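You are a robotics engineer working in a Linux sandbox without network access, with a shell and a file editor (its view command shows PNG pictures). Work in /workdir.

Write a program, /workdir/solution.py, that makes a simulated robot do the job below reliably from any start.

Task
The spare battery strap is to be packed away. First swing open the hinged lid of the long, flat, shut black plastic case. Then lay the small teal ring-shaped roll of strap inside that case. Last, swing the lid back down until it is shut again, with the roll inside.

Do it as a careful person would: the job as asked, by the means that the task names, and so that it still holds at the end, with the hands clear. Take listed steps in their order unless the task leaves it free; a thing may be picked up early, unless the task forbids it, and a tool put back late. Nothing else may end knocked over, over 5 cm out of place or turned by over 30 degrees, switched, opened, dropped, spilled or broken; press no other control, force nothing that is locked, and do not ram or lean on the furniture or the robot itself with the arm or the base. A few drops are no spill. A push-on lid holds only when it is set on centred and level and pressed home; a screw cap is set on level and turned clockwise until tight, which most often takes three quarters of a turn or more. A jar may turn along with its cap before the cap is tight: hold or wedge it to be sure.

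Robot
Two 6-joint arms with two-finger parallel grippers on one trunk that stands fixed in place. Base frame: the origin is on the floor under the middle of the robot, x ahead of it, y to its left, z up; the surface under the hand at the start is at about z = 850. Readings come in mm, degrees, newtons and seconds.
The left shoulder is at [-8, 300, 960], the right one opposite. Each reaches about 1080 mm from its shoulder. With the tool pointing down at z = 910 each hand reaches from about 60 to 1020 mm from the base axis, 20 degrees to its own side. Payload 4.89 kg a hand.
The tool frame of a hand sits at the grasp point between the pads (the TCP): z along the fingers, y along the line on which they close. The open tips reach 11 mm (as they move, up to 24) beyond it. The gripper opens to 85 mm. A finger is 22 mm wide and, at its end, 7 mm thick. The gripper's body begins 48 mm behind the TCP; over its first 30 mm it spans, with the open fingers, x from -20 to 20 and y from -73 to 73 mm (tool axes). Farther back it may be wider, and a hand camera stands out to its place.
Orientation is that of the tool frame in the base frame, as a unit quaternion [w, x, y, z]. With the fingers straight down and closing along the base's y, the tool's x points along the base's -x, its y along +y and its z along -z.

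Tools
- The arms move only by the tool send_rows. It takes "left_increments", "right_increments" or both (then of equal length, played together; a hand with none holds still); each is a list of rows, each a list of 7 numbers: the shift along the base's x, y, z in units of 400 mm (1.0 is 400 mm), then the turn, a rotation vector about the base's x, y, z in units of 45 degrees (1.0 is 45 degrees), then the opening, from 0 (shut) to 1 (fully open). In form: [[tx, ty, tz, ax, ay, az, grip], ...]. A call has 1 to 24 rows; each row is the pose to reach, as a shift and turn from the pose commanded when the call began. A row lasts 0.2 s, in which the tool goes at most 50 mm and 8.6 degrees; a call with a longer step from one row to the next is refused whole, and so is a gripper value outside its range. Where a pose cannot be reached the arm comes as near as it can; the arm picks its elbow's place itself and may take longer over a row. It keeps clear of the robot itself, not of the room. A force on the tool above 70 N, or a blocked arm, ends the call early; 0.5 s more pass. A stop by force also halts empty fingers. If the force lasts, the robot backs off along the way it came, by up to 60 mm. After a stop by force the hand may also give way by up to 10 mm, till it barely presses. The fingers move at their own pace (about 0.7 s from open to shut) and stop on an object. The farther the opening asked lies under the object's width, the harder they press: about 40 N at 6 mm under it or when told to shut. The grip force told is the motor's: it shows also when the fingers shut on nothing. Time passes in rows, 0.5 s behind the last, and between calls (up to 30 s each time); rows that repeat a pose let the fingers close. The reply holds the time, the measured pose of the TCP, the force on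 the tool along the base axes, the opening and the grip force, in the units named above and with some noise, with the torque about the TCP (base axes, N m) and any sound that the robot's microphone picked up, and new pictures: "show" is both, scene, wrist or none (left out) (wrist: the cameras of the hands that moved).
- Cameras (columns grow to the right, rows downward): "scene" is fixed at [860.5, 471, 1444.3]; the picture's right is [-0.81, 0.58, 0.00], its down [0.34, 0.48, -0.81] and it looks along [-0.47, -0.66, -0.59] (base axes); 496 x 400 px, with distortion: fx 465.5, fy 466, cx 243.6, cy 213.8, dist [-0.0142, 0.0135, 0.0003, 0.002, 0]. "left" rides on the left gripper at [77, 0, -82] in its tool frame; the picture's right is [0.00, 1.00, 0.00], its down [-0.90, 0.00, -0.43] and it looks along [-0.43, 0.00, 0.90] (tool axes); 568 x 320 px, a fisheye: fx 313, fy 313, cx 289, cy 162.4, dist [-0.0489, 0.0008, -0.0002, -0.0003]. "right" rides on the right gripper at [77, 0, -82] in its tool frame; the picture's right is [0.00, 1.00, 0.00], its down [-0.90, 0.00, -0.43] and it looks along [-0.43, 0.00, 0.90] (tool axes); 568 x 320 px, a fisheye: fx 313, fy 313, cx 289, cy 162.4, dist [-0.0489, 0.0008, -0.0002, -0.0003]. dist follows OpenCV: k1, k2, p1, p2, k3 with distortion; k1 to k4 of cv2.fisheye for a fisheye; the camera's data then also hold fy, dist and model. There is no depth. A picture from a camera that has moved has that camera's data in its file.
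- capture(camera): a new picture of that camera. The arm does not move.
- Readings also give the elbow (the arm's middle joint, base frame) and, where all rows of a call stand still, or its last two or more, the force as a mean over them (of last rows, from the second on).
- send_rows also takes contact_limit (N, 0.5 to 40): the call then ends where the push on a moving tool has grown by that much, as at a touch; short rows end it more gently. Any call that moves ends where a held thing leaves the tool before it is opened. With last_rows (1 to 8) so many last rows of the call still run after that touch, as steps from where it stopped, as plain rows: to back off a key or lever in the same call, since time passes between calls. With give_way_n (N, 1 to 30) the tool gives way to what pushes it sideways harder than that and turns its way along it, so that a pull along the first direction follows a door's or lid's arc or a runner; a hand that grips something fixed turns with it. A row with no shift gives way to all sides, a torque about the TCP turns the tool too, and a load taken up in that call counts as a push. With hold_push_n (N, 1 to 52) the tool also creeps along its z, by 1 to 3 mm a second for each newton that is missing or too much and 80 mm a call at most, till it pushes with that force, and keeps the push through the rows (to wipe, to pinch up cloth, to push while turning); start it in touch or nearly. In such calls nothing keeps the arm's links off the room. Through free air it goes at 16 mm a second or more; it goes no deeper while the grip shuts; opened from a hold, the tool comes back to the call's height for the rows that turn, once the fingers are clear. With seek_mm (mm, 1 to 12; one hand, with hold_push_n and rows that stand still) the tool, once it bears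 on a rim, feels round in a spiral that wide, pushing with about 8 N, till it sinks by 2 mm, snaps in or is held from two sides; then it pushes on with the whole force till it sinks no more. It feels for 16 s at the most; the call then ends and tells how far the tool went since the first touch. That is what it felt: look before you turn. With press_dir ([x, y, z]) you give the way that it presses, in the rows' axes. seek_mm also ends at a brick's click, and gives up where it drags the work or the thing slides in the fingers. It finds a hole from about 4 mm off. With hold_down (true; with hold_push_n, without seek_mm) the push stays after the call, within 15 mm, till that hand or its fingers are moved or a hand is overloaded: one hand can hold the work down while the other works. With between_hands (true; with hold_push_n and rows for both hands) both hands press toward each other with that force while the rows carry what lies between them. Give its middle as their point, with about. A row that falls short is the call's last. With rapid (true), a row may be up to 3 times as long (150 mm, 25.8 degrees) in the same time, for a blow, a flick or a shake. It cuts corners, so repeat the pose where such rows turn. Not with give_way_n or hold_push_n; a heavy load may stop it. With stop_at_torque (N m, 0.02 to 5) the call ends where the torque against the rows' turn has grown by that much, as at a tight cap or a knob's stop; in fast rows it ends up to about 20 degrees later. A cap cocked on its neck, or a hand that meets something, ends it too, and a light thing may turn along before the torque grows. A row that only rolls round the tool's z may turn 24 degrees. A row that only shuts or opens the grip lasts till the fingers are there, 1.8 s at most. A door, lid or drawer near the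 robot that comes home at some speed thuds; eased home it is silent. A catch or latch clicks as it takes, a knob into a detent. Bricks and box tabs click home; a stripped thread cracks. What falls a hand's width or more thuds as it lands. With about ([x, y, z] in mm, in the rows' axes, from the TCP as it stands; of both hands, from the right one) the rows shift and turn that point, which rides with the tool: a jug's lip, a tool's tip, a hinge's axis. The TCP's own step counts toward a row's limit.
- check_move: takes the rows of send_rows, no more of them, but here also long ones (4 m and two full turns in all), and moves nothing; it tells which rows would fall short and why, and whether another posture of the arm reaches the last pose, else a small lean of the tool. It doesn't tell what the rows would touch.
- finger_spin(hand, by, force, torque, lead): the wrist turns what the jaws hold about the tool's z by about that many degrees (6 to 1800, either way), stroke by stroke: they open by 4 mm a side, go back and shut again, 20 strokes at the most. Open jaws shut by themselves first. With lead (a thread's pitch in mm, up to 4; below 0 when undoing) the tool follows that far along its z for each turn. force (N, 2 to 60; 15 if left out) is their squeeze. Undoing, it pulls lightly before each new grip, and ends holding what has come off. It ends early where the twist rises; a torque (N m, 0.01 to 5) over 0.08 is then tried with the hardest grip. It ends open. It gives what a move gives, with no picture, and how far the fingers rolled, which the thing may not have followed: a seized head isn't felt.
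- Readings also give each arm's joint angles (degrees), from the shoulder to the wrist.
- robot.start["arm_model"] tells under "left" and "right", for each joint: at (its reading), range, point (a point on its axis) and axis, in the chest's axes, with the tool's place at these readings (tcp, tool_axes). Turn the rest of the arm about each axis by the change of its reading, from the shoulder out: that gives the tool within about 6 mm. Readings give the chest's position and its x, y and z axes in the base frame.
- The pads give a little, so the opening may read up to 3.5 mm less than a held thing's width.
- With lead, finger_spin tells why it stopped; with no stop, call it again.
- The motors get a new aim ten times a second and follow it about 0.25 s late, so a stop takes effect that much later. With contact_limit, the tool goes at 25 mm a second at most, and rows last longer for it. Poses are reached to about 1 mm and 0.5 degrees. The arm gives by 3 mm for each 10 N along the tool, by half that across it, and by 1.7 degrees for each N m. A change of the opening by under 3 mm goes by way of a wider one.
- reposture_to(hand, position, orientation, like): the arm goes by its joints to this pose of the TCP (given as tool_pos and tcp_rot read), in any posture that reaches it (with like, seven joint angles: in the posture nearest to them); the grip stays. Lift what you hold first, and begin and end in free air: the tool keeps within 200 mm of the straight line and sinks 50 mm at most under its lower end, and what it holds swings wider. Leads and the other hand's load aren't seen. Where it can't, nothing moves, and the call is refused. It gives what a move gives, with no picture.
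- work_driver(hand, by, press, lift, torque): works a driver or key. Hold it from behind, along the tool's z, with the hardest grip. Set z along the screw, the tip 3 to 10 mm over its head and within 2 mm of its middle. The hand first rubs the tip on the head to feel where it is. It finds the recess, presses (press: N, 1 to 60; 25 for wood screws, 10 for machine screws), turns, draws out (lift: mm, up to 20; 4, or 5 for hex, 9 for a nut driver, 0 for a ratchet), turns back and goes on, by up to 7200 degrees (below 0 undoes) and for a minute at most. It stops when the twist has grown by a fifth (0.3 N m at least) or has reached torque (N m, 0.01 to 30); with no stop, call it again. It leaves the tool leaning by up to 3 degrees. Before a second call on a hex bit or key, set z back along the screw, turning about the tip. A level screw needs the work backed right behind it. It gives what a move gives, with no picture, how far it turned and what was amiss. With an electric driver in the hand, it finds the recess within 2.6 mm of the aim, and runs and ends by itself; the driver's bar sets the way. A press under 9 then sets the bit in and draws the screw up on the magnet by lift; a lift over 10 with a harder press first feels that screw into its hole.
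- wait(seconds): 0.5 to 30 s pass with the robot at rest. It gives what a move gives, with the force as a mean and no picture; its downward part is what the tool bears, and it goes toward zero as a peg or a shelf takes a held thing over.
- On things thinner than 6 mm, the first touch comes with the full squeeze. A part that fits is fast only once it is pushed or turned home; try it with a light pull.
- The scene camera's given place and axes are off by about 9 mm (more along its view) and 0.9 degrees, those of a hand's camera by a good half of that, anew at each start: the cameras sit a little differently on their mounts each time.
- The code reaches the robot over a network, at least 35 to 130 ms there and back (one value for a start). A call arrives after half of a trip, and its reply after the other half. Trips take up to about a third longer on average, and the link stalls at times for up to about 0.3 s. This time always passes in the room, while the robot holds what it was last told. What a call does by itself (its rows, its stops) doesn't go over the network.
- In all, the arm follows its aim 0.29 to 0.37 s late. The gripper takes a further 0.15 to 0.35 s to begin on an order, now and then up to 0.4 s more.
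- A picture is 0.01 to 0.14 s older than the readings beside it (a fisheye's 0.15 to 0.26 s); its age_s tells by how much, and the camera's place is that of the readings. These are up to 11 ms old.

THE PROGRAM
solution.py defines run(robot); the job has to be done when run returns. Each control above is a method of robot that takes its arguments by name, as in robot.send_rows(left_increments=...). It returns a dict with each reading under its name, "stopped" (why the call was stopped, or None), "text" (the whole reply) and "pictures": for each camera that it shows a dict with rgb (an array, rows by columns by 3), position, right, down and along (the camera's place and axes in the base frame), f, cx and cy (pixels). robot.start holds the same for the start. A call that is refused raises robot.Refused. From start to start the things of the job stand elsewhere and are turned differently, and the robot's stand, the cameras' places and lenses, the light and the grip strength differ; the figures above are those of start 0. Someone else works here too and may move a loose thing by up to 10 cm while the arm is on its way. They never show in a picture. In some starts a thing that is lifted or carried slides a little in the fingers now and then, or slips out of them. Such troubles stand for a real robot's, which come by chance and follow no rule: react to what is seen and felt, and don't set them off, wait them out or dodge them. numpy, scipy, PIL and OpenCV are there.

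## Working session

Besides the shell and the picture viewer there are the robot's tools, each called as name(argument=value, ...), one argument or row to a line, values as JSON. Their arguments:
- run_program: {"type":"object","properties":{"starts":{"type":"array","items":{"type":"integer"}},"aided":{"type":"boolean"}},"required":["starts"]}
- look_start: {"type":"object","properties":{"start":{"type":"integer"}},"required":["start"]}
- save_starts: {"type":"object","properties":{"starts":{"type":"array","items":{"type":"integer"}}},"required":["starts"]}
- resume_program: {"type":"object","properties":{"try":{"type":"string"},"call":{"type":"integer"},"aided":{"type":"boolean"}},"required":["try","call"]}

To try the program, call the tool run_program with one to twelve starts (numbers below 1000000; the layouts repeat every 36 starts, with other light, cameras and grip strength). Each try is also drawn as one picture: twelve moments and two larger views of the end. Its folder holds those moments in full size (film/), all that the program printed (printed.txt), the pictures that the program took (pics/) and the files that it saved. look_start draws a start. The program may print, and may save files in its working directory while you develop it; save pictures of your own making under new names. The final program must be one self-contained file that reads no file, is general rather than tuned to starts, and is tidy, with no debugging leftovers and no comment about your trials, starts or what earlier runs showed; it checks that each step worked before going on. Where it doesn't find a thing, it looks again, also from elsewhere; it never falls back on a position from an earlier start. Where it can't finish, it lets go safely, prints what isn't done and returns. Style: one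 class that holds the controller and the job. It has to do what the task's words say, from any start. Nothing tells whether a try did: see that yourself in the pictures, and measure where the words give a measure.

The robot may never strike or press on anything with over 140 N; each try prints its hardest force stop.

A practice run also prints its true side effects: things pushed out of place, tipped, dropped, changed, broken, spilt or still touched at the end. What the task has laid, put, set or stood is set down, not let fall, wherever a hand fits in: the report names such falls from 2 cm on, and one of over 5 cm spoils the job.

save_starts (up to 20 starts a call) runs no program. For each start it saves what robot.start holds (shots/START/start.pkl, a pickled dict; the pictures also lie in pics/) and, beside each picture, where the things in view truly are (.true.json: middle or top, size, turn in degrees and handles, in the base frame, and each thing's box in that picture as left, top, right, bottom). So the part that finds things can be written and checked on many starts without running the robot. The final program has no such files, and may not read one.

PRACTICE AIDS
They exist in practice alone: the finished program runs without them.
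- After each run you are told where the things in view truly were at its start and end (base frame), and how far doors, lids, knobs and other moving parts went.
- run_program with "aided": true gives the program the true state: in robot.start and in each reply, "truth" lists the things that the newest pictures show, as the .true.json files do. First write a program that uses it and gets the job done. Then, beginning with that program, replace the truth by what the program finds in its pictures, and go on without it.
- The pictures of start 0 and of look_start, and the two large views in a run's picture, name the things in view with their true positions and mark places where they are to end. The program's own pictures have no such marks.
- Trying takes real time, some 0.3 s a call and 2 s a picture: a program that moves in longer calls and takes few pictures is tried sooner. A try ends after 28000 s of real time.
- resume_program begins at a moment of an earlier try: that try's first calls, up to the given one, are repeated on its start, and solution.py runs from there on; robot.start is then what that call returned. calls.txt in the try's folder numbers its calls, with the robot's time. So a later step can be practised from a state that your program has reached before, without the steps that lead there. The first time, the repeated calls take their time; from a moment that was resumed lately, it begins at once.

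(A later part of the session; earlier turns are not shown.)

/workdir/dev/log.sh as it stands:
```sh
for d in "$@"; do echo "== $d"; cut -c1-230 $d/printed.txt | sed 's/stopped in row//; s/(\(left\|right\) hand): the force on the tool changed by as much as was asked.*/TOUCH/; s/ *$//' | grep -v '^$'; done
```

run_program(
  starts=[57,58,59,60,61,63,64,65,66,67,68,69],
)

```text
start 57: the program ran to its end; ended at 141 s after 67 calls; force stops 0; side effects: none; picture: runs/019_start57/film.png
truly, at the start (base frame, mm): battery case lid middle [619.0, -175.0, 888.0], turned to -0.0 degrees (shut 0.0, open 92.0); hook and loop roll middle [710.0, 118.0, 856.0], turned 92.0 degrees; battery case top [619.0, -175.0, 854.0], turned -90.0 degrees; pliers handle middle [439.0, 242.0, 858.0], turned to 0.0 degrees (shut 0.0, open 32.0); body clip middle [481.0, 354.0, 914.0], turned -65.0 degrees; pliers middle [446.0, 273.0, 857.0], turned -153.0 degrees; right body post middle [485.0, 355.0, 909.0], turned to -0.0 degrees (shut -90.0, open 90.0); hex driver middle [639.0, 217.0, 859.0], turned 1.0 degrees; battery case middle [619.0, -175.0, 867.0], turned -90.0 degrees; left body post middle [576.0, 359.0, 909.0], turned to -0.0 degrees (shut -90.0, open 90.0); body clip middle [574.0, 363.0, 914.0], turned -144.0 degrees; transmitter power switch middle [757.0, -533.0, 1042.0], slid to 0.0 (shut 0.0, open 8.0); front wheel middle [428.0, 403.0, 896.0], turned -86.0 degrees; pack C connector middle [706.0, -161.0, 879.0], turned to -0.0 degrees (shut 0.0, open 40.0); charging lead plug middle [715.0, -273.0, 853.0], turned 0.0 degrees; battery pack middle [706.0, -147.0, 869.0], turned -90.0 degrees
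truly, at the end (base frame, mm): battery case lid middle [617.0, -176.0, 888.0], turned to -0.0 degrees (shut 0.0, open 92.0); hook and loop roll middle [601.0, -123.0, 860.0], turned 107.0 degrees; battery case top [618.0, -176.0, 854.0], turned -90.0 degrees; battery case middle [618.0, -176.0, 867.0], turned -90.0 degrees; pliers handle middle [439.0, 242.0, 858.0], turned to 0.0 degrees (shut 0.0, open 32.0); pliers middle [446.0, 273.0, 857.0], turned -153.0 degrees; pack C connector middle [706.0, -161.0, 879.0], turned to -0.0 degrees (shut 0.0, open 40.0); battery pack middle [706.0, -147.0, 869.0], turned -90.0 degrees; body clip middle [574.0, 363.0, 914.0], turned -144.0 degrees; charging lead plug middle [715.0, -273.0, 853.0], turned 0.0 degrees; left body post middle [576.0, 359.0, 909.0], turned to -0.0 degrees (shut -90.0, open 90.0); hex driver middle [639.0, 217.0, 859.0], turned 1.0 degrees; pack D connector middle [806.0, -161.0, 879.0], turned to -0.0 degrees (shut 0.0, open 40.0); battery pack middle [806.0, -147.0, 869.0], turned -90.0 degrees; right front battery strap middle [449.0, 490.0, 895.0], turned -90.0 degrees; black charging lead middle [776.0, -358.0, 854.0]
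truly, parts that move: battery case lid turns from 0 (shut) to 92 (open) degrees: -0 at the start, -0 to 90.9 on the way, -0 at the end; pliers handle turns from 0 (shut) to 32 (open) degrees: 0 at the start, 0 to 0 on the way, 0 at the end; right body post turns from -90 (shut) to 90 (open) degrees: -0 at the start, -0 to -0 on the way, -0 at the end; left body post turns from -90 (shut) to 90 (open) degrees: -0 at the start, -0 to -0 on the way, -0 at the end; transmitter power switch slides from 0 (shut) to 8 (open) mm: 0 at the start, 0 to 0 on the way, 0 at the end; pack C connector turns from 0 (shut) to 40 (open) degrees: -0 at the start, -0 to -0 on the way, -0 at the end; left steering knuckle turns from -14 (shut) to 14 (open) degrees: 0 at the start, 0 to 0 on the way, 0 at the end; right front axle turns from 0 (shut) to 360 (open) degrees: -0 at the start, -0 to -0 on the way, -0 at the end

start 58: the program ran to its end; ended at 203 s after 149 calls; force stops 0; side effects: none; picture: runs/019_start58/film.png
truly, at the start (base frame, mm): battery case lid middle [569.0, -225.0, 888.0], turned to -0.0 degrees (shut 0.0, open 92.0); hook and loop roll middle [922.0, 56.0, 856.0], turned 95.0 degrees; battery case top [569.0, -225.0, 854.0], turned -90.0 degrees; transmitter power switch middle [707.0, -583.0, 1042.0], slid to 0.0 (shut 0.0, open 8.0); steering trim knob middle [707.0, -632.0, 1043.0], turned to -0.0 degrees (shut -90.0, open 90.0); steering wheel middle [666.0, -644.0, 1002.0], turned to 0.0 degrees (shut 0.0, open 35.0); throttle trigger middle [710.0, -591.0, 951.0], turned to -0.0 degrees (shut 0.0, open 24.0); radio transmitter middle [710.0, -618.0, 966.0], turned -90.0 degrees; red charging lead middle [723.0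, -415.0, 853.0]; pliers handle middle [389.0, 192.0, 858.0], turned to 0.0 degrees (shut 0.0, open 32.0); charging lead plug middle [665.0, -323.0, 853.0], turned 0.0 degrees; black charging lead middle [726.0, -408.0, 854.0]; pliers middle [396.0, 223.0, 857.0], turned -153.0 degrees; right body post middle [435.0, 305.0, 909.0], turned to -0.0 degrees (shut -90.0, open 90.0); hex driver middle [589.0, 167.0, 859.0], turned 1.0 degrees; battery case middle [569.0, -225.0, 867.0], turned -90.0 degrees
truly, at the end (base frame, mm): battery case lid middle [571.0, -225.0, 888.0], turned to -0.0 degrees (shut 0.0, open 92.0); hook and loop roll middle [551.0, -176.0, 860.0], turned 90.0 degrees; battery case top [572.0, -225.0, 854.0], turned -90.0 degrees; battery case middle [572.0, -225.0, 867.0], turned -90.0 degrees; pliers handle middle [389.0, 192.0, 858.0], turned to 0.0 degrees (shut 0.0, open 32.0); pliers middle [396.0, 223.0, 857.0], turned -153.0 degrees; body clip middle [524.0, 313.0, 914.0], turned -144.0 degrees; left body post middle [526.0, 309.0, 909.0], turned to -0.0 degrees (shut -90.0, open 90.0); pack C connector middle [656.0, -211.0, 879.0], turned to -0.0 degrees (shut 0.0, open 40.0); battery pack middle [656.0, -197.0, 869.0], turned -90.0 degrees; hex driver middle [589.0, 167.0, 859.0], turned 1.0 degrees; charging lead plug middle [665.0, -323.0, 853.0], turned 0.0 degrees; left steering knuckle middle [575.0, 365.0, 896.0], turned to 0.0 degrees (shut -14.0, open 14.0); front wheel middle [581.0, 366.0, 896.0], turned 94.0 degrees; pack D connector middle [756.0, -211.0, 879.0], turned to -0.0 degrees (shut 0.0, open 40.0); battery pack middle [756.0, -197.0, 869.0], turned -90.0 degrees
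truly, parts that move: battery case lid turns from 0 (shut) to 92 (open) degrees: -0 at the start, -0 to 89.7 on the way, -0 at the end; transmitter power switch slides from 0 (shut) to 8 (open) mm: 0 at the start, 0 to 0 on the way, 0 at the end; steering trim knob turns from -90 (shut) to 90 (open) degrees: -0 at the start, -0 to -0 on the way, -0 at the end; steering wheel turns from 0 (shut) to 35 (open) degrees: 0 at the start, 0 to 0 on the way, 0 at the end; throttle trigger turns from 0 (shut) to 24 (open) degrees: -0 at the start, -0 to -0 on the way, -0 at the end; pliers handle turns from 0 (shut) to 32 (open) degrees: 0 at the start, 0 to 0 on the way, 0 at the end; right body post turns from -90 (shut) to 90 (open) degrees: -0 at the start, -0 to -0 on the way, -0 at the end; left steering knuckle turns from -14 (shut) to 14 (open) degrees: 0 at the start, 0 to 0 on the way, 0 at the end

start 59: the program ran to its end; ended at 139 s after 66 calls; force stops 0; side effects: none; picture: runs/019_start59/film.png
truly, at the start (base frame, mm): battery case lid middle [568.0, -175.0, 888.0], turned to -0.0 degrees (shut 0.0, open 92.0); hook and loop roll middle [709.0, 128.0, 856.0], turned -32.0 degrees; battery case top [569.0, -175.0, 854.0], turned -90.0 degrees; transmitter power switch middle [707.0, -533.0, 1042.0], slid to 0.0 (shut 0.0, open 8.0); steering trim knob middle [707.0, -582.0, 1043.0], turned to -0.0 degrees (shut -90.0, open 90.0); steering wheel middle [665.0, -594.0, 1002.0], turned to 0.0 degrees (shut 0.0, open 35.0); charging lead plug middle [665.0, -273.0, 853.0], turned 0.0 degrees; throttle trigger middle [710.0, -541.0, 951.0], turned to -0.0 degrees (shut 0.0, open 24.0); battery case middle [569.0, -175.0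, 867.0], turned -90.0 degrees; pack C connector middle [656.0, -161.0, 879.0], turned to -0.0 degrees (shut 0.0, open 40.0); radio transmitter middle [710.0, -568.0, 966.0], turned -90.0 degrees; red charging lead middle [723.0, -365.0, 853.0]; black charging lead middle [726.0, -359.0, 854.0]; battery pack middle [656.0, -147.0, 869.0], turned -90.0 degrees; hex driver middle [589.0, 217.0, 859.0], turned 1.0 degrees; pliers handle middle [389.0, 242.0, 858.0], turned to 0.0 degrees (shut 0.0, open 32.0)
truly, at the end (base frame, mm): battery case lid middle [568.0, -175.0, 888.0], turned to -0.0 degrees (shut 0.0, open 92.0); hook and loop roll middle [555.0, -124.0, 860.0], turned -18.0 degrees; battery case top [569.0, -175.0, 854.0], turned -90.0 degrees; battery case middle [569.0, -175.0, 867.0], turned -90.0 degrees; right body post middle [436.0, 355.0, 909.0], turned to -0.0 degrees (shut -90.0, open 90.0); pliers handle middle [389.0, 242.0, 858.0], turned to 0.0 degrees (shut 0.0, open 32.0); pliers middle [396.0, 273.0, 857.0], turned -153.0 degrees; pack C connector middle [656.0, -161.0, 879.0], turned to -0.0 degrees (shut 0.0, open 40.0); battery pack middle [656.0, -147.0, 869.0], turned -90.0 degrees; body clip middle [524.0, 363.0, 914.0], turned -144.0 degrees; left body post middle [526.0, 359.0, 909.0], turned to -0.0 degrees (shut -90.0, open 90.0); hex driver middle [589.0, 217.0, 859.0], turned 1.0 degrees; front wheel middle [378.0, 403.0, 896.0], turned -86.0 degrees; charging lead plug middle [665.0, -273.0, 853.0], turned 0.0 degrees; pack D connector middle [756.0, -161.0, 879.0], turned to -0.0 degrees (shut 0.0, open 40.0); nylon spacer middle [623.0, 164.0, 852.0], turned -86.0 degrees
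truly, parts that move: battery case lid turns from 0 (shut) to 92 (open) degrees: -0 at the start, -0 to 90.5 on the way, -0 at the end; transmitter power switch slides from 0 (shut) to 8 (open) mm: 0 at the start, 0 to 0 on the way, 0 at the end; steering trim knob turns from -90 (shut) to 90 (open) degrees: -0 at the start, -0 to -0 on the way, -0 at the end; steering wheel turns from 0 (shut) to 35 (open) degrees: 0 at the start, 0 to 0 on the way, 0 at the end; throttle trigger turns from 0 (shut) to 24 (open) degrees: -0 at the start, -0 to -0 on the way, -0 at the end; pack C connector turns from 0 (shut) to 40 (open) degrees: -0 at the start, -0 to -0 on the way, -0 at the end; pliers handle turns from 0 (shut) to 32 (open) degrees: 0 at the start, 0 to 0 on the way, 0 at the end; right body post turns from -90 (shut) to 90 (open) degrees: -0 at the start, -0 to -0 on the way, -0 at the end

start 60: the program ran to its end; ended at 199 s after 101 calls; force stops 0; side effects: none; picture: runs/019_start60/film.png
truly, at the start (base frame, mm): battery case lid middle [669.0, -125.0, 888.0], turned to -0.0 degrees (shut 0.0, open 92.0); hook and loop roll middle [949.0, 173.0, 856.0], turned -17.0 degrees; battery case top [669.0, -125.0, 854.0], turned -90.0 degrees; body clip middle [531.0, 404.0, 914.0], turned -65.0 degrees; pliers handle middle [489.0, 292.0, 858.0], turned to 0.0 degrees (shut 0.0, open 32.0); right body post middle [536.0, 405.0, 909.0], turned to -0.0 degrees (shut -90.0, open 90.0); pliers middle [496.0, 323.0, 857.0], turned -153.0 degrees; hex driver middle [689.0, 267.0, 859.0], turned 1.0 degrees; left body post middle [626.0, 409.0, 909.0], turned to -0.0 degrees (shut -90.0, open 90.0); front wheel middle [478.0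, 453.0, 896.0], turned -86.0 degrees; battery case middle [669.0, -125.0, 867.0], turned -90.0 degrees; transmitter power switch middle [807.0, -483.0, 1042.0], slid to 0.0 (shut 0.0, open 8.0); left steering knuckle middle [675.0, 465.0, 896.0], turned to 0.0 degrees (shut -14.0, open 14.0); front wheel middle [681.0, 465.0, 896.0], turned 94.0 degrees; red battery lead middle [494.0, 529.0, 908.0]; steering wheel middle [765.0, -544.0, 1002.0], turned to 0.0 degrees (shut 0.0, open 35.0)
truly, at the end (base frame, mm): battery case lid middle [671.0, -125.0, 888.0], turned to -0.0 degrees (shut 0.0, open 92.0); hook and loop roll middle [654.0, -77.0, 860.0], turned 1.0 degrees; battery case top [671.0, -125.0, 854.0], turned -90.0 degrees; battery case middle [671.0, -125.0, 867.0], turned -90.0 degrees; pack C connector middle [756.0, -111.0, 879.0], turned to -0.0 degrees (shut 0.0, open 40.0); battery pack middle [756.0, -97.0, 869.0], turned -90.0 degrees; pliers handle middle [489.0, 292.0, 858.0], turned to 0.0 degrees (shut 0.0, open 32.0); pliers middle [496.0, 323.0, 857.0], turned -153.0 degrees; charging lead plug middle [765.0, -223.0, 853.0], turned 0.0 degrees; pack D connector middle [856.0, -111.0, 879.0], turned to -0.0 degrees (shut 0.0, open 40.0); battery pack middle [856.0, -97.0, 869.0], turned -90.0 degrees; hex driver middle [689.0, 267.0, 859.0], turned 1.0 degrees; body clip middle [624.0, 413.0, 914.0], turned -144.0 degrees; left body post middle [626.0, 409.0, 909.0], turned to -0.0 degrees (shut -90.0, open 90.0); black charging lead middle [826.0, -309.0, 854.0]; red charging lead middle [823.0, -315.0, 853.0]
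truly, parts that move: battery case lid turns from 0 (shut) to 92 (open) degrees: -0 at the start, -0 to 89.3 on the way, -0 at the end; pliers handle turns from 0 (shut) to 32 (open) degrees: 0 at the start, 0 to 0 on the way, 0 at the end; right body post turns from -90 (shut) to 90 (open) degrees: -0 at the start, -0 to -0 on the way, -0 at the end; left body post turns from -90 (shut) to 90 (open) degrees: -0 at the start, -0 to -0 on the way, -0 at the end; transmitter power switch slides from 0 (shut) to 8 (open) mm: 0 at the start, 0 to 0 on the way, 0 at the end; left steering knuckle turns from -14 (shut) to 14 (open) degrees: 0 at the start, 0 to 0 on the way, 0 at the end; steering wheel turns from 0 (shut) to 35 (open) degrees: 0 at the start, 0 to 0 on the way, 0 at the end; pack C connector turns from 0 (shut) to 40 (open) degrees: -0 at the start, -0 to -0 on the way, -0 at the end

start 61: the program ran to its end; ended at 150 s after 70 calls; force stops 0; side effects: none; picture: runs/019_start61/film.png
truly, at the start (base frame, mm): battery case lid middle [619.0, -175.0, 888.0], turned to -0.0 degrees (shut 0.0, open 92.0); hook and loop roll middle [949.0, 143.0, 856.0], turned 79.0 degrees; battery case top [619.0, -175.0, 854.0], turned -90.0 degrees; battery case middle [619.0, -175.0, 867.0], turned -90.0 degrees; transmitter power switch middle [757.0, -533.0, 1042.0], slid to 0.0 (shut 0.0, open 8.0); pliers handle middle [439.0, 242.0, 858.0], turned to 0.0 degrees (shut 0.0, open 32.0); steering wheel middle [716.0, -594.0, 1002.0], turned to 0.0 degrees (shut 0.0, open 35.0); charging lead plug middle [715.0, -273.0, 853.0], turned 0.0 degrees; pliers middle [446.0, 273.0, 857.0], turned -153.0 degrees; steering trim knob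 middle [757.0, -582.0, 1043.0], turned to -0.0 degrees (shut -90.0, open 90.0); pack C connector middle [706.0, -161.0, 879.0], turned to -0.0 degrees (shut 0.0, open 40.0); body clip middle [481.0, 354.0, 914.0], turned -65.0 degrees; battery pack middle [706.0, -147.0, 869.0], turned -90.0 degrees; right body post middle [485.0, 355.0, 909.0], turned to -0.0 degrees (shut -90.0, open 90.0); throttle trigger middle [760.0, -541.0, 951.0], turned to -0.0 degrees (shut 0.0, open 24.0); hex driver middle [639.0, 217.0, 859.0], turned 1.0 degrees
truly, at the end (base frame, mm): battery case lid middle [622.0, -175.0, 888.0], turned to -0.0 degrees (shut 0.0, open 92.0); hook and loop roll middle [607.0, -124.0, 860.0], turned 94.0 degrees; battery case top [622.0, -175.0, 854.0], turned -90.0 degrees; battery case middle [622.0, -175.0, 867.0], turned -90.0 degrees; pliers handle middle [439.0, 242.0, 858.0], turned to 0.0 degrees (shut 0.0, open 32.0); pliers middle [446.0, 273.0, 857.0], turned -153.0 degrees; pack C connector middle [706.0, -161.0, 879.0], turned to -0.0 degrees (shut 0.0, open 40.0); battery pack middle [706.0, -147.0, 869.0], turned -90.0 degrees; body clip middle [574.0, 363.0, 914.0], turned -144.0 degrees; charging lead plug middle [715.0, -273.0, 853.0], turned 0.0 degrees; left body post middle [576.0, 359.0, 909.0], turned to -0.0 degrees (shut -90.0, open 90.0); hex driver middle [639.0, 217.0, 859.0], turned 1.0 degrees; pack D connector middle [806.0, -161.0, 879.0], turned to -0.0 degrees (shut 0.0, open 40.0); battery pack middle [806.0, -147.0, 869.0], turned -90.0 degrees; black charging lead middle [776.0, -358.0, 854.0]; left steering knuckle middle [625.0, 415.0, 896.0], turned to 0.0 degrees (shut -14.0, open 14.0)
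truly, parts that move: battery case lid turns from 0 (shut) to 92 (open) degrees: -0 at the start, -0 to 90.3 on the way, -0 at the end; transmitter power switch slides from 0 (shut) to 8 (open) mm: 0 at the start, 0 to 0 on the way, 0 at the end; pliers handle turns from 0 (shut) to 32 (open) degrees: 0 at the start, 0 to 0 on the way, 0 at the end; steering wheel turns from 0 (shut) to 35 (open) degrees: 0 at the start, 0 to 0 on the way, 0 at the end; steering trim knob turns from -90 (shut) to 90 (open) degrees: -0 at the start, -0 to -0 on the way, -0 at the end; pack C connector turns from 0 (shut) to 40 (open) degrees: -0 at the start, -0 to -0 on the way, -0 at the end; right body post turns from -90 (shut) to 90 (open) degrees: -0 at the start, -0 to -0 on the way, -0 at the end; throttle trigger turns from 0 (shut) to 24 (open) degrees: -0 at the start, -0 to -0 on the way, -0 at the end

start 63: the program ran to its end; ended at 145 s after 66 calls; force stops 0; side effects: none; picture: runs/019_start63/film.png
truly, at the start (base frame, mm): battery case lid middle [619.0, -125.0, 888.0], turned to -0.0 degrees (shut 0.0, open 92.0); hook and loop roll middle [755.0, 142.0, 856.0], turned -138.0 degrees; battery case top [619.0, -125.0, 854.0], turned -90.0 degrees; transmitter power switch middle [757.0, -483.0, 1042.0], slid to 0.0 (shut 0.0, open 8.0); steering trim knob middle [757.0, -532.0, 1043.0], turned to -0.0 degrees (shut -90.0, open 90.0); steering wheel middle [716.0, -544.0, 1002.0], turned to 0.0 degrees (shut 0.0, open 35.0); throttle trigger middle [760.0, -491.0, 951.0], turned to -0.0 degrees (shut 0.0, open 24.0); radio transmitter middle [760.0, -518.0, 966.0], turned -90.0 degrees; charging lead plug middle [715.0, -223.0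, 853.0], turned 0.0 degrees; red charging lead middle [773.0, -315.0, 853.0]; black charging lead middle [776.0, -308.0, 854.0]; battery case middle [619.0, -125.0, 867.0], turned -90.0 degrees; pliers handle middle [439.0, 292.0, 858.0], turned to 0.0 degrees (shut 0.0, open 32.0); pack C connector middle [706.0, -111.0, 879.0], turned to -0.0 degrees (shut 0.0, open 40.0); pliers middle [446.0, 323.0, 857.0], turned -153.0 degrees; hex driver middle [639.0, 267.0, 859.0], turned 1.0 degrees
truly, at the end (base frame, mm): battery case lid middle [619.0, -126.0, 888.0], turned to -0.0 degrees (shut 0.0, open 92.0); hook and loop roll middle [609.0, -76.0, 860.0], turned -123.0 degrees; battery case top [620.0, -126.0, 854.0], turned -90.0 degrees; battery case middle [620.0, -126.0, 867.0], turned -90.0 degrees; pack C connector middle [706.0, -111.0, 879.0], turned to -0.0 degrees (shut 0.0, open 40.0); pliers handle middle [439.0, 292.0, 858.0], turned to 0.0 degrees (shut 0.0, open 32.0); battery pack middle [706.0, -97.0, 869.0], turned -90.0 degrees; pliers middle [446.0, 323.0, 857.0], turned -153.0 degrees; charging lead plug middle [715.0, -223.0, 853.0], turned 0.0 degrees; hex driver middle [639.0, 267.0, 859.0], turned 1.0 degrees; pack D connector middle [806.0, -111.0, 879.0], turned to -0.0 degrees (shut 0.0, open 40.0); body clip middle [574.0, 413.0, 914.0], turned -144.0 degrees; left body post middle [576.0, 409.0, 909.0], turned to -0.0 degrees (shut -90.0, open 90.0); battery pack middle [806.0, -97.0, 869.0], turned -90.0 degrees; black charging lead middle [776.0, -308.0, 854.0]; nylon spacer middle [673.0, 214.0, 852.0], turned -86.0 degrees
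truly, parts that move: battery case lid turns from 0 (shut) to 92 (open) degrees: -0 at the start, -0 to 91.1 on the way, -0 at the end; transmitter power switch slides from 0 (shut) to 8 (open) mm: 0 at the start, 0 to 0 on the way, 0 at the end; steering trim knob turns from -90 (shut) to 90 (open) degrees: -0 at the start, -0 to -0 on the way, -0 at the end; steering wheel turns from 0 (shut) to 35 (open) degrees: 0 at the start, 0 to 0 on the way, 0 at the end; throttle trigger turns from 0 (shut) to 24 (open) degrees: -0 at the start, -0 to -0 on the way, -0 at the end; pliers handle turns from 0 (shut) to 32 (open) degrees: 0 at the start, 0 to 0 on the way, 0 at the end; pack C connector turns from 0 (shut) to 40 (open) degrees: -0 at the start, -0 to -0 on the way, -0 at the end; right body post turns from -90 (shut) to 90 (open) degrees: -0 at the start, -0 to -0 on the way, -0 at the end

start 64: the program ran to its end; ended at 149 s after 67 calls; force stops 0; side effects: none; picture: runs/019_start64/film.png
truly, at the start (base frame, mm): battery case lid middle [568.0, -175.0, 888.0], turned to -0.0 degrees (shut 0.0, open 92.0); hook and loop roll middle [833.0, 33.0, 856.0], turned -137.0 degrees; battery case top [569.0, -175.0, 854.0], turned -90.0 degrees; battery case middle [569.0, -175.0, 867.0], turned -90.0 degrees; pack C connector middle [656.0, -161.0, 879.0], turned to -0.0 degrees (shut 0.0, open 40.0); charging lead plug middle [665.0, -273.0, 853.0], turned 0.0 degrees; battery pack middle [656.0, -147.0, 869.0], turned -90.0 degrees; transmitter power switch middle [707.0, -533.0, 1042.0], slid to 0.0 (shut 0.0, open 8.0); hex driver middle [589.0, 217.0, 859.0], turned 1.0 degrees; red charging lead middle [723.0, -365.0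, 853.0]; black charging lead middle [726.0, -359.0, 854.0]; pliers handle middle [389.0, 242.0, 858.0], turned to 0.0 degrees (shut 0.0, open 32.0); pack D connector middle [756.0, -161.0, 879.0], turned to -0.0 degrees (shut 0.0, open 40.0); nylon spacer middle [623.0, 164.0, 852.0], turned -86.0 degrees; steering trim knob middle [707.0, -582.0, 1043.0], turned to -0.0 degrees (shut -90.0, open 90.0); steering wheel middle [665.0, -594.0, 1002.0], turned to 0.0 degrees (shut 0.0, open 35.0)
truly, at the end (base frame, mm): battery case lid middle [572.0, -176.0, 888.0], turned to -0.0 degrees (shut 0.0, open 92.0); hook and loop roll middle [553.0, -127.0, 860.0], turned -121.0 degrees; battery case top [572.0, -176.0, 854.0], turned -90.0 degrees; battery case middle [572.0, -176.0, 867.0], turned -90.0 degrees; pliers handle middle [389.0, 242.0, 858.0], turned to 0.0 degrees (shut 0.0, open 32.0); pliers middle [396.0, 273.0, 857.0], turned -153.0 degrees; pack C connector middle [656.0, -161.0, 879.0], turned to -0.0 degrees (shut 0.0, open 40.0); battery pack middle [656.0, -147.0, 869.0], turned -90.0 degrees; body clip middle [524.0, 363.0, 914.0], turned -144.0 degrees; left body post middle [526.0, 359.0, 909.0], turned to -0.0 degrees (shut -90.0, open 90.0); hex driver middle [589.0, 217.0, 859.0], turned 1.0 degrees; charging lead plug middle [665.0, -273.0, 853.0], turned 0.0 degrees; pack D connector middle [756.0, -161.0, 879.0], turned to -0.0 degrees (shut 0.0, open 40.0); nylon spacer middle [623.0, 164.0, 852.0], turned -86.0 degrees; battery pack middle [756.0, -147.0, 869.0], turned -90.0 degrees; left steering knuckle middle [575.0, 415.0, 896.0], turned to 0.0 degrees (shut -14.0, open 14.0)
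truly, parts that move: battery case lid turns from 0 (shut) to 92 (open) degrees: -0 at the start, -0 to 89.7 on the way, -0 at the end; pack C connector turns from 0 (shut) to 40 (open) degrees: -0 at the start, -0 to -0 on the way, -0 at the end; transmitter power switch slides from 0 (shut) to 8 (open) mm: 0 at the start, 0 to 0 on the way, 0 at the end; pliers handle turns from 0 (shut) to 32 (open) degrees: 0 at the start, 0 to 0 on the way, 0 at the end; pack D connector turns from 0 (shut) to 40 (open) degrees: -0 at the start, -0 to -0 on the way, -0 at the end; steering trim knob turns from -90 (shut) to 90 (open) degrees: -0 at the start, -0 to -0 on the way, -0 at the end; steering wheel turns from 0 (shut) to 35 (open) degrees: 0 at the start, 0 to 0 on the way, 0 at the end; right body post turns from -90 (shut) to 90 (open) degrees: -0 at the start, -0 to -0 on the way, -0 at the end

start 65: the program ran to its end; ended at 138 s after 63 calls; force stops 0; side effects: none; picture: runs/019_start65/film.png
truly, at the start (base frame, mm): battery case lid middle [569.0, -175.0, 888.0], turned to -0.0 degrees (shut 0.0, open 92.0); hook and loop roll middle [604.0, 70.0, 856.0], turned -80.0 degrees; battery case top [569.0, -175.0, 854.0], turned -90.0 degrees; hex driver middle [589.0, 217.0, 859.0], turned 1.0 degrees; left body post middle [526.0, 359.0, 909.0], turned to -0.0 degrees (shut -90.0, open 90.0); body clip middle [524.0, 363.0, 914.0], turned -144.0 degrees; body clip middle [431.0, 354.0, 914.0], turned -65.0 degrees; right body post middle [435.0, 355.0, 909.0], turned to -0.0 degrees (shut -90.0, open 90.0); pliers handle middle [389.0, 242.0, 858.0], turned to 0.0 degrees (shut 0.0, open 32.0); battery case middle [569.0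, -175.0, 867.0], turned -90.0 degrees; pliers middle [396.0, 273.0, 857.0], turned -153.0 degrees; front wheel middle [581.0, 416.0, 896.0], turned 94.0 degrees; pack C connector middle [656.0, -161.0, 879.0], turned to -0.0 degrees (shut 0.0, open 40.0); transmitter power switch middle [707.0, -533.0, 1042.0], slid to 0.0 (shut 0.0, open 8.0); charging lead plug middle [665.0, -273.0, 853.0], turned 0.0 degrees; battery pack middle [656.0, -147.0, 869.0], turned -90.0 degrees
truly, at the end (base frame, mm): battery case lid middle [570.0, -175.0, 888.0], turned to -0.0 degrees (shut 0.0, open 92.0); hook and loop roll middle [562.0, -123.0, 860.0], turned -65.0 degrees; battery case top [571.0, -175.0, 854.0], turned -90.0 degrees; battery case middle [571.0, -175.0, 867.0], turned -90.0 degrees; pliers handle middle [389.0, 242.0, 858.0], turned to 0.0 degrees (shut 0.0, open 32.0); pack C connector middle [656.0, -161.0, 879.0], turned to -0.0 degrees (shut 0.0, open 40.0); pliers middle [396.0, 273.0, 857.0], turned -153.0 degrees; battery pack middle [656.0, -147.0, 869.0], turned -90.0 degrees; body clip middle [524.0, 363.0, 914.0], turned -144.0 degrees; left body post middle [526.0, 359.0, 909.0], turned to -0.0 degrees (shut -90.0, open 90.0); hex driver middle [589.0, 217.0, 859.0], turned 1.0 degrees; charging lead plug middle [665.0, -273.0, 853.0], turned 0.0 degrees; pack D connector middle [756.0, -161.0, 879.0], turned to -0.0 degrees (shut 0.0, open 40.0); battery pack middle [756.0, -147.0, 869.0], turned -90.0 degrees; nylon spacer middle [623.0, 164.0, 852.0], turned -86.0 degrees; left steering knuckle middle [575.0, 415.0, 896.0], turned to 0.0 degrees (shut -14.0, open 14.0)
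truly, parts that move: battery case lid turns from 0 (shut) to 92 (open) degrees: -0 at the start, -0 to 92 on the way, -0 at the end; left body post turns from -90 (shut) to 90 (open) degrees: -0 at the start, -0 to -0 on the way, -0 at the end; right body post turns from -90 (shut) to 90 (open) degrees: -0 at the start, -0 to -0 on the way, -0 at the end; pliers handle turns from 0 (shut) to 32 (open) degrees: 0 at the start, 0 to 0 on the way, 0 at the end; pack C connector turns from 0 (shut) to 40 (open) degrees: -0 at the start, -0 to -0 on the way, -0 at the end; transmitter power switch slides from 0 (shut) to 8 (open) mm: 0 at the start, 0 to 0 on the way, 0 at the end; pack D connector turns from 0 (shut) to 40 (open) degrees: -0 at the start, -0 to -0 on the way, -0 at the end; charger mode switch slides from 0 (shut) to 14 (open) mm: 0 at the start, 0 to 0 on the way, 0 at the end

start 66: the program ran to its end; ended at 153 s after 73 calls; force stops 0; side effects: none; picture: runs/019_start66/film.png
truly, at the start (base frame, mm): battery case lid middle [669.0, -225.0, 888.0], turned to -0.0 degrees (shut 0.0, open 92.0); hook and loop roll middle [704.0, 0.0, 856.0], turned 148.0 degrees; battery case top [669.0, -225.0, 854.0], turned -90.0 degrees; transmitter power switch middle [807.0, -583.0, 1042.0], slid to 0.0 (shut 0.0, open 8.0); steering wheel middle [766.0, -644.0, 1002.0], turned to 0.0 degrees (shut 0.0, open 35.0); steering trim knob middle [807.0, -632.0, 1043.0], turned to -0.0 degrees (shut -90.0, open 90.0); pliers handle middle [489.0, 192.0, 858.0], turned to 0.0 degrees (shut 0.0, open 32.0); throttle trigger middle [810.0, -591.0, 951.0], turned to -0.0 degrees (shut 0.0, open 24.0); right body post middle [535.0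, 305.0, 909.0], turned to -0.0 degrees (shut -90.0, open 90.0); pliers middle [496.0, 223.0, 857.0], turned -153.0 degrees; radio transmitter middle [810.0, -618.0, 966.0], turned -90.0 degrees; charging lead plug middle [765.0, -323.0, 853.0], turned 0.0 degrees; battery case middle [669.0, -225.0, 867.0], turned -90.0 degrees; left body post middle [626.0, 309.0, 909.0], turned to -0.0 degrees (shut -90.0, open 90.0); hex driver middle [689.0, 167.0, 859.0], turned 1.0 degrees; front wheel middle [478.0, 353.0, 896.0], turned -86.0 degrees
truly, at the end (base frame, mm): battery case lid middle [673.0, -225.0, 888.0], turned to -0.0 degrees (shut 0.0, open 92.0); hook and loop roll middle [655.0, -178.0, 860.0], turned -166.0 degrees; battery case top [674.0, -225.0, 854.0], turned -90.0 degrees; battery case middle [674.0, -225.0, 867.0], turned -90.0 degrees; pack C connector middle [756.0, -211.0, 879.0], turned to -0.0 degrees (shut 0.0, open 40.0); pliers middle [496.0, 223.0, 857.0], turned -153.0 degrees; pliers handle middle [489.0, 192.0, 858.0], turned to 0.0 degrees (shut 0.0, open 32.0); front wheel middle [478.0, 353.0, 896.0], turned -86.0 degrees; battery pack middle [756.0, -197.0, 869.0], turned -90.0 degrees; charging lead plug middle [765.0, -323.0, 853.0], turned 0.0 degrees; body clip middle [624.0, 313.0, 914.0], turned -144.0 degrees; left body post middle [626.0, 309.0, 909.0], turned to -0.0 degrees (shut -90.0, open 90.0); pack D connector middle [856.0, -211.0, 879.0], turned to -0.0 degrees (shut 0.0, open 40.0); right front battery strap middle [499.0, 440.0, 895.0], turned -90.0 degrees; battery pack middle [856.0, -197.0, 869.0], turned -90.0 degrees; hex driver middle [689.0, 167.0, 859.0], turned 1.0 degrees
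truly, parts that move: battery case lid turns from 0 (shut) to 92 (open) degrees: -0 at the start, -0 to 88.2 on the way, -0 at the end; transmitter power switch slides from 0 (shut) to 8 (open) mm: 0 at the start, 0 to 0 on the way, 0 at the end; steering wheel turns from 0 (shut) to 35 (open) degrees: 0 at the start, 0 to 0 on the way, 0 at the end; steering trim knob turns from -90 (shut) to 90 (open) degrees: -0 at the start, -0 to -0 on the way, -0 at the end; pliers handle turns from 0 (shut) to 32 (open) degrees: 0 at the start, 0 to 0 on the way, 0 at the end; throttle trigger turns from 0 (shut) to 24 (open) degrees: -0 at the start, -0 to -0 on the way, -0 at the end; right body post turns from -90 (shut) to 90 (open) degrees: -0 at the start, -0 to -0 on the way, -0 at the end; left body post turns from -90 (shut) to 90 (open) degrees: -0 at the start, -0 to -0 on the way, -0 at the end

start 67: the program ran to its end; ended at 175 s after 83 calls; force stops 0; side effects: none; picture: runs/019_start67/film.png
truly, at the start (base frame, mm): battery case lid middle [569.0, -225.0, 888.0], turned to -0.0 degrees (shut 0.0, open 92.0); hook and loop roll middle [745.0, 102.0, 856.0], turned -152.0 degrees; battery case top [569.0, -225.0, 854.0], turned -90.0 degrees; pliers handle middle [389.0, 192.0, 858.0], turned to 0.0 degrees (shut 0.0, open 32.0); battery case middle [569.0, -225.0, 867.0], turned -90.0 degrees; pliers middle [396.0, 223.0, 857.0], turned -153.0 degrees; transmitter power switch middle [707.0, -583.0, 1042.0], slid to 0.0 (shut 0.0, open 8.0); body clip middle [431.0, 304.0, 914.0], turned -65.0 degrees; hex driver middle [589.0, 167.0, 859.0], turned 1.0 degrees; right body post middle [435.0, 305.0, 909.0], turned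 to -0.0 degrees (shut -90.0, open 90.0); pack C connector middle [656.0, -211.0, 879.0], turned to -0.0 degrees (shut 0.0, open 40.0); charging lead plug middle [665.0, -323.0, 853.0], turned 0.0 degrees; battery pack middle [656.0, -197.0, 869.0], turned -90.0 degrees; left body post middle [526.0, 309.0, 909.0], turned to -0.0 degrees (shut -90.0, open 90.0); steering trim knob middle [707.0, -632.0, 1043.0], turned to -0.0 degrees (shut -90.0, open 90.0); steering wheel middle [666.0, -644.0, 1002.0], turned to 0.0 degrees (shut 0.0, open 35.0)
truly, at the end (base frame, mm): battery case lid middle [572.0, -223.0, 888.0], turned to -0.0 degrees (shut 0.0, open 92.0); hook and loop roll middle [556.0, -175.0, 860.0], turned -145.0 degrees; battery case top [572.0, -223.0, 854.0], turned -90.0 degrees; body clip middle [431.0, 304.0, 914.0], turned -65.0 degrees; right body post middle [435.0, 305.0, 909.0], turned to -0.0 degrees (shut -90.0, open 90.0); battery case middle [572.0, -223.0, 867.0], turned -90.0 degrees; pliers handle middle [389.0, 192.0, 858.0], turned to 0.0 degrees (shut 0.0, open 32.0); pliers middle [396.0, 223.0, 857.0], turned -153.0 degrees; body clip middle [524.0, 313.0, 914.0], turned -144.0 degrees; left body post middle [526.0, 309.0, 909.0], turned to -0.0 degrees (shut -90.0, open 90.0); front wheel middle [378.0, 353.0, 896.0], turned -86.0 degrees; pack C connector middle [656.0, -211.0, 879.0], turned to -0.0 degrees (shut 0.0, open 40.0); battery pack middle [656.0, -197.0, 869.0], turned -90.0 degrees; hex driver middle [589.0, 167.0, 859.0], turned 1.0 degrees; charging lead plug middle [665.0, -323.0, 853.0], turned 0.0 degrees; left steering knuckle middle [575.0, 365.0, 896.0], turned to 0.0 degrees (shut -14.0, open 14.0)
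truly, parts that move: battery case lid turns from 0 (shut) to 92 (open) degrees: -0 at the start, -0 to 89 on the way, -0 at the end; pliers handle turns from 0 (shut) to 32 (open) degrees: 0 at the start, 0 to 0 on the way, 0 at the end; transmitter power switch slides from 0 (shut) to 8 (open) mm: 0 at the start, 0 to 0 on the way, 0 at the end; right body post turns from -90 (shut) to 90 (open) degrees: -0 at the start, -0 to -0 on the way, -0 at the end; pack C connector turns from 0 (shut) to 40 (open) degrees: -0 at the start, -0 to -0 on the way, -0 at the end; left body post turns from -90 (shut) to 90 (open) degrees: -0 at the start, -0 to -0 on the way, -0 at the end; steering trim knob turns from -90 (shut) to 90 (open) degrees: -0 at the start, -0 to -0 on the way, -0 at the end; steering wheel turns from 0 (shut) to 35 (open) degrees: 0 at the start, 0 to 0 on the way, 0 at the end

start 68: the program ran to its end; ended at 153 s after 78 calls; force stops 0; side effects: none; picture: runs/019_start68/film.png
truly, at the start (base frame, mm): battery case lid middle [619.0, -175.0, 888.0], turned to -0.0 degrees (shut 0.0, open 92.0); hook and loop roll middle [919.0, 21.0, 856.0], turned 83.0 degrees; battery case top [619.0, -175.0, 854.0], turned -90.0 degrees; pliers handle middle [439.0, 242.0, 858.0], turned to 0.0 degrees (shut 0.0, open 32.0); hex driver middle [639.0, 217.0, 859.0], turned 1.0 degrees; battery case middle [619.0, -175.0, 867.0], turned -90.0 degrees; pliers middle [446.0, 273.0, 857.0], turned -153.0 degrees; body clip middle [481.0, 354.0, 914.0], turned -65.0 degrees; right body post middle [485.0, 355.0, 909.0], turned to -0.0 degrees (shut -90.0, open 90.0); transmitter power switch middle [757.0, -533.0, 1042.0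], slid to 0.0 (shut 0.0, open 8.0); left body post middle [576.0, 359.0, 909.0], turned to -0.0 degrees (shut -90.0, open 90.0); body clip middle [574.0, 363.0, 914.0], turned -144.0 degrees; charging lead plug middle [715.0, -273.0, 853.0], turned 0.0 degrees; pack C connector middle [706.0, -161.0, 879.0], turned to -0.0 degrees (shut 0.0, open 40.0); steering wheel middle [716.0, -594.0, 1002.0], turned to 0.0 degrees (shut 0.0, open 35.0); battery pack middle [706.0, -147.0, 869.0], turned -90.0 degrees
truly, at the end (base frame, mm): battery case lid middle [618.0, -175.0, 888.0], turned to -0.0 degrees (shut 0.0, open 92.0); hook and loop roll middle [615.0, -124.0, 860.0], turned 98.0 degrees; battery case top [618.0, -175.0, 854.0], turned -90.0 degrees; battery case middle [618.0, -175.0, 867.0], turned -90.0 degrees; pliers handle middle [439.0, 242.0, 858.0], turned to 0.0 degrees (shut 0.0, open 32.0); pack C connector middle [706.0, -161.0, 879.0], turned to -0.0 degrees (shut 0.0, open 40.0); pliers middle [446.0, 273.0, 857.0], turned -153.0 degrees; battery pack middle [706.0, -147.0, 869.0], turned -90.0 degrees; charging lead plug middle [715.0, -273.0, 853.0], turned 0.0 degrees; body clip middle [574.0, 363.0, 914.0], turned -144.0 degrees; left body post middle [576.0, 359.0, 909.0], turned to -0.0 degrees (shut -90.0, open 90.0); hex driver middle [639.0, 217.0, 859.0], turned 1.0 degrees; pack D connector middle [806.0, -161.0, 879.0], turned to -0.0 degrees (shut 0.0, open 40.0); battery pack middle [806.0, -147.0, 869.0], turned -90.0 degrees; black charging lead middle [776.0, -358.0, 854.0]; red charging lead middle [773.0, -365.0, 853.0]
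truly, parts that move: battery case lid turns from 0 (shut) to 92 (open) degrees: -0 at the start, -0 to 89.9 on the way, -0 at the end; pliers handle turns from 0 (shut) to 32 (open) degrees: 0 at the start, 0 to 0 on the way, 0 at the end; right body post turns from -90 (shut) to 90 (open) degrees: -0 at the start, -0 to -0 on the way, -0 at the end; transmitter power switch slides from 0 (shut) to 8 (open) mm: 0 at the start, 0 to 0 on the way, 0 at the end; left body post turns from -90 (shut) to 90 (open) degrees: -0 at the start, -0 to -0 on the way, -0 at the end; pack C connector turns from 0 (shut) to 40 (open) degrees: -0 at the start, -0 to -0 on the way, -0 at the end; steering wheel turns from 0 (shut) to 35 (open) degrees: 0 at the start, 0 to 0 on the way, 0 at the end; left steering knuckle turns from -14 (shut) to 14 (open) degrees: 0 at the start, 0 to 0 on the way, 0 at the end

start 69: the program ran to its end; ended at 146 s after 66 calls; force stops 0; side effects: none; picture: runs/019_start69/film.png
truly, at the start (base frame, mm): battery case lid middle [668.0, -175.0, 888.0], turned to -0.0 degrees (shut 0.0, open 92.0); hook and loop roll middle [906.0, 103.0, 856.0], turned 67.0 degrees; battery case top [669.0, -175.0, 854.0], turned -90.0 degrees; right body post middle [536.0, 355.0, 909.0], turned to -0.0 degrees (shut -90.0, open 90.0); pliers handle middle [489.0, 242.0, 858.0], turned to 0.0 degrees (shut 0.0, open 32.0); pliers middle [496.0, 273.0, 857.0], turned -153.0 degrees; hex driver middle [689.0, 217.0, 859.0], turned 1.0 degrees; left body post middle [626.0, 359.0, 909.0], turned to -0.0 degrees (shut -90.0, open 90.0); front wheel middle [478.0, 403.0, 896.0], turned -86.0 degrees; left steering knuckle middle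 [675.0, 415.0, 896.0], turned to 0.0 degrees (shut -14.0, open 14.0); front wheel middle [681.0, 415.0, 896.0], turned 94.0 degrees; red battery lead middle [494.0, 479.0, 908.0]; right front battery strap middle [499.0, 490.0, 895.0], turned -90.0 degrees; right battery plug middle [494.0, 510.0, 907.0], turned 3.0 degrees; battery case middle [669.0, -175.0, 867.0], turned -90.0 degrees; cooling fan middle [572.0, 536.0, 916.0], turned to 0.0 degrees (shut 0.0, open 360.0)
truly, at the end (base frame, mm): battery case lid middle [673.0, -175.0, 888.0], turned to -0.0 degrees (shut 0.0, open 92.0); hook and loop roll middle [656.0, -79.0, 860.0], turned 94.0 degrees; battery case top [673.0, -175.0, 854.0], turned -90.0 degrees; battery case middle [673.0, -175.0, 867.0], turned -90.0 degrees; pack C connector middle [756.0, -161.0, 879.0], turned to -0.0 degrees (shut 0.0, open 40.0); pliers handle middle [489.0, 242.0, 858.0], turned to 0.0 degrees (shut 0.0, open 32.0); pliers middle [496.0, 273.0, 857.0], turned -153.0 degrees; body clip middle [531.0, 354.0, 914.0], turned -65.0 degrees; battery pack middle [756.0, -147.0, 869.0], turned -90.0 degrees; right body post middle [536.0, 355.0, 909.0], turned to -0.0 degrees (shut -90.0, open 90.0); front wheel middle [478.0, 403.0, 896.0], turned -86.0 degrees; charging lead plug middle [765.0, -273.0, 853.0], turned 0.0 degrees; pack D connector middle [856.0, -161.0, 879.0], turned to -0.0 degrees (shut 0.0, open 40.0); body clip middle [624.0, 363.0, 914.0], turned -144.0 degrees; left body post middle [626.0, 359.0, 909.0], turned to -0.0 degrees (shut -90.0, open 90.0); battery pack middle [856.0, -147.0, 869.0], turned -90.0 degrees
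truly, parts that move: battery case lid turns from 0 (shut) to 92 (open) degrees: -0 at the start, -0 to 89.7 on the way, -0 at the end; right body post turns from -90 (shut) to 90 (open) degrees: -0 at the start, -0 to -0 on the way, -0 at the end; pliers handle turns from 0 (shut) to 32 (open) degrees: 0 at the start, 0 to 0 on the way, 0 at the end; left body post turns from -90 (shut) to 90 (open) degrees: -0 at the start, -0 to -0 on the way, -0 at the end; left steering knuckle turns from -14 (shut) to 14 (open) degrees: 0 at the start, 0 to 0 on the way, 0 at the end; cooling fan turns from 0 (shut) to 360 (open) degrees: 0 at the start, 0 to 0 on the way, 0 at the end; pack C connector turns from 0 (shut) to 40 (open) degrees: -0 at the start, -0 to -0 on the way, -0 at the end; pack A connector turns from 0 (shut) to 40 (open) degrees: -0 at the start, -0 to -0 on the way, -0 at the end
```

```bash
cd /workdir; for s in 58 60; do echo "=== $s"; bash dev/log.sh runs/019_start$s | cut -c1-200 | sed -n '/push_lid_open/,$p'; done
```

```text
=== 58
>> push_lid_open t 35.2
   grip right 0 -> 0.2 28.1N
   track_case True [ 571.9 -226.   846.9    0.3   90.3] q=0.89 other 90 0.89
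   spot_roll (array([902.2,  55. , 869.9]), 1632)
   choose_grasp (-15, 10) clutter 0.2 gap 204
   route 1 gap 132
   fit_ring [925.2  55.  853.9] 0.94
   choose_grasp (-15, 10) clutter 0.0 gap 221
>> pick_roll t 73.0
   route 1 gap 209
   move left [923.6  55.4 870.9] err 8.0 F [ 0.4 -0.5  0.7] w 58.4   11 TOUCH
   touch_down 1.0 at [923.6  55.4 870.9]
   fit_ring [980.2  44.  853.9] 0.57
   grip left 58 -> 58.4 0.0N
   grip left 85 -> 85.2 0.1N
   spot_roll (array([966.3,  48. , 869.9]), 876)
   choose_grasp (-0, 30) clutter 0.3 gap 209
   route 1 gap 209
   fit_ring [978.3  46.  853.9] 0.93
   choose_grasp (-0, 30) clutter 0.0 gap 211
>> pick_roll t 93.5
   route 1 gap 211
   move left [972.8  45.7 872.2] err 9.7 F [0.2 0.3 0.8] w 58.4   10 TOUCH
   touch_down 2.7 at [972.8  45.7 872.2]
   fit_ring [983.3  46.  853.9] 0.46
   grip left 0 -> 38.5 34.5N
>> lay_roll t 112.3
   track_case True [ 571.8 -226.   846.6    0.2   90.7] q=0.99 other 91 0.99
   route 3 gap 19
   move left [583.5  15.5 922.2] err 191.9 F [ 0.  -0.6 -0.2] w 0.1   24 (left hand): the held thing left the tool; the commanded pose is now the measured one
   grip left 58 -> 58.0 0.1N
   grip left 85 -> 85.3 0.0N
   spot_roll (array([605.4,  19.7, 869.6]), 780)
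   choose_grasp (-0, 10) clutter 0.0 gap 38
   route 1 gap 38
   fit_ring [616.4  18.7 853.6] 0.85
   choose_grasp (-0, 10) clutter 0.0 gap 32
>> pick_roll t 125.3
   route 1 gap 33
   move left [614.6  18.5 871. ] err 8.4 F [-0.2 -0.4 -0.5] w 58.5   11 TOUCH
   touch_down 1.4 at [614.6  18.5 871. ]
   fit_ring [618.4  19.7 853.6] 0.65
   grip left 0 -> 38.3 34.6N
>> lay_roll t 142.7
   track_case True [ 571.5 -225.9  846.6    0.3   90.7] q=1.00 other 91 1.00
   route 3 gap 18
   move left [ 554.6 -176.1  878.4] err 6.5 F [0.4 0.5 0.8] w 37.5   12 TOUCH
   touch_down -0.5 at [ 554.6 -176.1  878.4]
   grip left 58 -> 58.8 0.1N
   grip left 58 -> 58.8 0.1N
   grip left 85 -> 85.1 0.1N
   spot_roll (array([ 551.4, -176.3,  869.6]), 760)
   choose_grasp (-30, 10) clutter 12.0 gap 12
   route 1 gap 30
   fit_ring [ 553.4 -177.3  859. ] 0.90
   route 1 gap 29
   track_case True [ 571.6 -226.   847.1    0.3   90.4] q=0.88 other 90 0.88
   spot_roll (array([ 548.1, -177. ,  870.1]), 992)
>> push_lid_shut t 173.1
   grip right 0 -> 0.1 28.2N
   move right [ 538.2 -226.1  914.7] err 11.4 F [ 0.4 -0.5  0.2] w 0.1   10 TOUCH
   track_case True [ 571.3 -226.   847.7    0.3   -0.1] q=0.95 other -0 0.95
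   spot_roll None
Done: the roll lies in the case and the lid is shut.
=== 60
>> push_lid_open t 28.6
   grip right 0 -> 0.2 15.3N
   track_case True [ 669.7 -125.5  847.6   -0.2   89.6] q=0.94 other 90 0.94
   calibrate left [ 0.1  3.6  2.3  0.  -0.   0.1] 0.92
   spot_roll (array([920.5, 173.2, 870.6]), 1524)
   choose_grasp (-15, 10) clutter 0.1 gap 172
   route 1 gap 95
   calibrate left [ 0.   3.8  2.3  0.  -0.   0. ] 1.00
   fit_ring [951.5 172.2 854.6] 0.92
   choose_grasp (-15, 10) clutter 0.0 gap 186
>> pick_roll t 61.1
   route 1 gap 175
   move left [949.1 173.1 870.8] err 7.3 F [-0.7 -0.1  0.6] w 58.3   12 TOUCH
   touch_down 0.3 at [949.1 173.1 870.8]
   fit_ring [888.5 188.2 854.6] 0.03
   grip left 58 -> 58.3 0.1N
   grip left 85 -> 85.1 0.1N
   spot_roll None
   route 1 gap 96
   move left [ 400.4  197.6 1120.6] err 2.5 F [ 1.1 -0.4  0. ] w 85.1
   spot_roll (array([834.4, 194.4, 870.6]), 1308)
   choose_grasp (-15, 10) clutter 0.0 gap 129
   route 1 gap 109
   fit_ring [857.4 195.4 854.6] 0.91
   choose_grasp (-15, 10) clutter 0.0 gap 142
>> pick_roll t 95.7
   route 1 gap 131
   move left [856.6 195.4 870.9] err 7.4 F [ 0.  -0.4 -0.2] w 58.3   11 TOUCH
   touch_down 0.4 at [856.6 195.4 870.9]
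   fit_ring [859.4 194.4 854.6] 0.84
   grip left 0 -> 38.3 21.1N
>> lay_roll t 113.0
   track_case True [ 670.  -127.3  847.7   -0.1   90.2] q=0.99 other 90 0.99
   route 3 gap 17
   move left [755.8 154.9 919.4] err 253.8 F [-1.1 -0.8  0.4] w 0.1   10 (left hand): the held thing left the tool; the commanded pose is now the measured one
   grip left 58 -> 58.6 0.1N
   grip left 85 -> 85.3 0.1N
   spot_roll (array([827.1, 189. , 870.7]), 836)
   choose_grasp (-15, 10) clutter 0.0 gap 122
   route 1 gap 69
   fit_ring [839.1 190.  854.7] 0.91
   choose_grasp (-15, 10) clutter 0.0 gap 129
>> pick_roll t 122.1
   route 1 gap 125
   move left [836.7 190.1 871.1] err 7.5 F [-1.  -1.5  1.2] w 58.1   12 TOUCH
   touch_down 0.4 at [836.7 190.1 871.1]
   fit_ring [841.1 189.  854.7] 0.85
   grip left 0 -> 37.8 21.1N
>> lay_roll t 138.7
   track_case True [ 669.8 -127.4  847.9   -0.1   90.2] q=0.99 other 90 0.99
   route 3 gap 16
   move left [653.4 -77.  878.9] err 7.0 F [0.4 0.5 2.1] w 37.8   11 TOUCH
   touch_down 0.0 at [653.4 -77.  878.9]
   grip left 58 -> 58.4 0.1N
   grip left 58 -> 58.4 0.1N
   move left [653.7 -78.7 958. ] err 1.7 F [ 0.   0.2 -0.6] w 58.4
   grip left 85 -> 85.4 0.0N
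   spot_roll (array([652.1, -76.3, 870.9]), 792)
   choose_grasp (-15, 10) clutter 13.4 gap 20
   route 1 gap 41
   fit_ring [656.1 -77.3 859.3] 0.90
   route 1 gap 42
   move left [400.  202.4 957.4] err 2.4 F [-0.5 -0.1 -1.2] w 85.4
   move left [ 399.8  201.9 1121.9] err 2.7 F [0.5 0.7 0. ] w 85.4
   move right [ 607.4 -125.8 1109.8] err 1.8 F [-0.3  0.7 -0.8] w 84.7
   track_case True [ 669.  -125.5  848.1   -0.3   89.7] q=0.93 other 90 0.93
   spot_roll (array([649.8, -78.6, 871.1]), 876)
>> push_lid_shut t 169.3
   grip right 0 -> 0.0 16.0N
   move right [ 642.9 -126.4  945.1] err 1.8 F [-0.3 -0.2  0.6] w 0.0
   move right [ 636.2 -126.9  920.5] err 1.8 F [-0.5 -0.5  0. ] w 0.0
   move right [ 635.2 -126.4  914.9] err 10.5 F [-0.4  1.1  1.1] w 0.0   8 TOUCH
   move right [ 608.6 -125.3 1110.8] err 1.8 F [-0.3  0.3 -0.3] w 85.0
   track_case True [ 669.4 -125.5  847.3   -0.2    0.6] q=0.95 other 1 0.95
   spot_roll None
Done: the roll lies in the case and the lid is shut.
```

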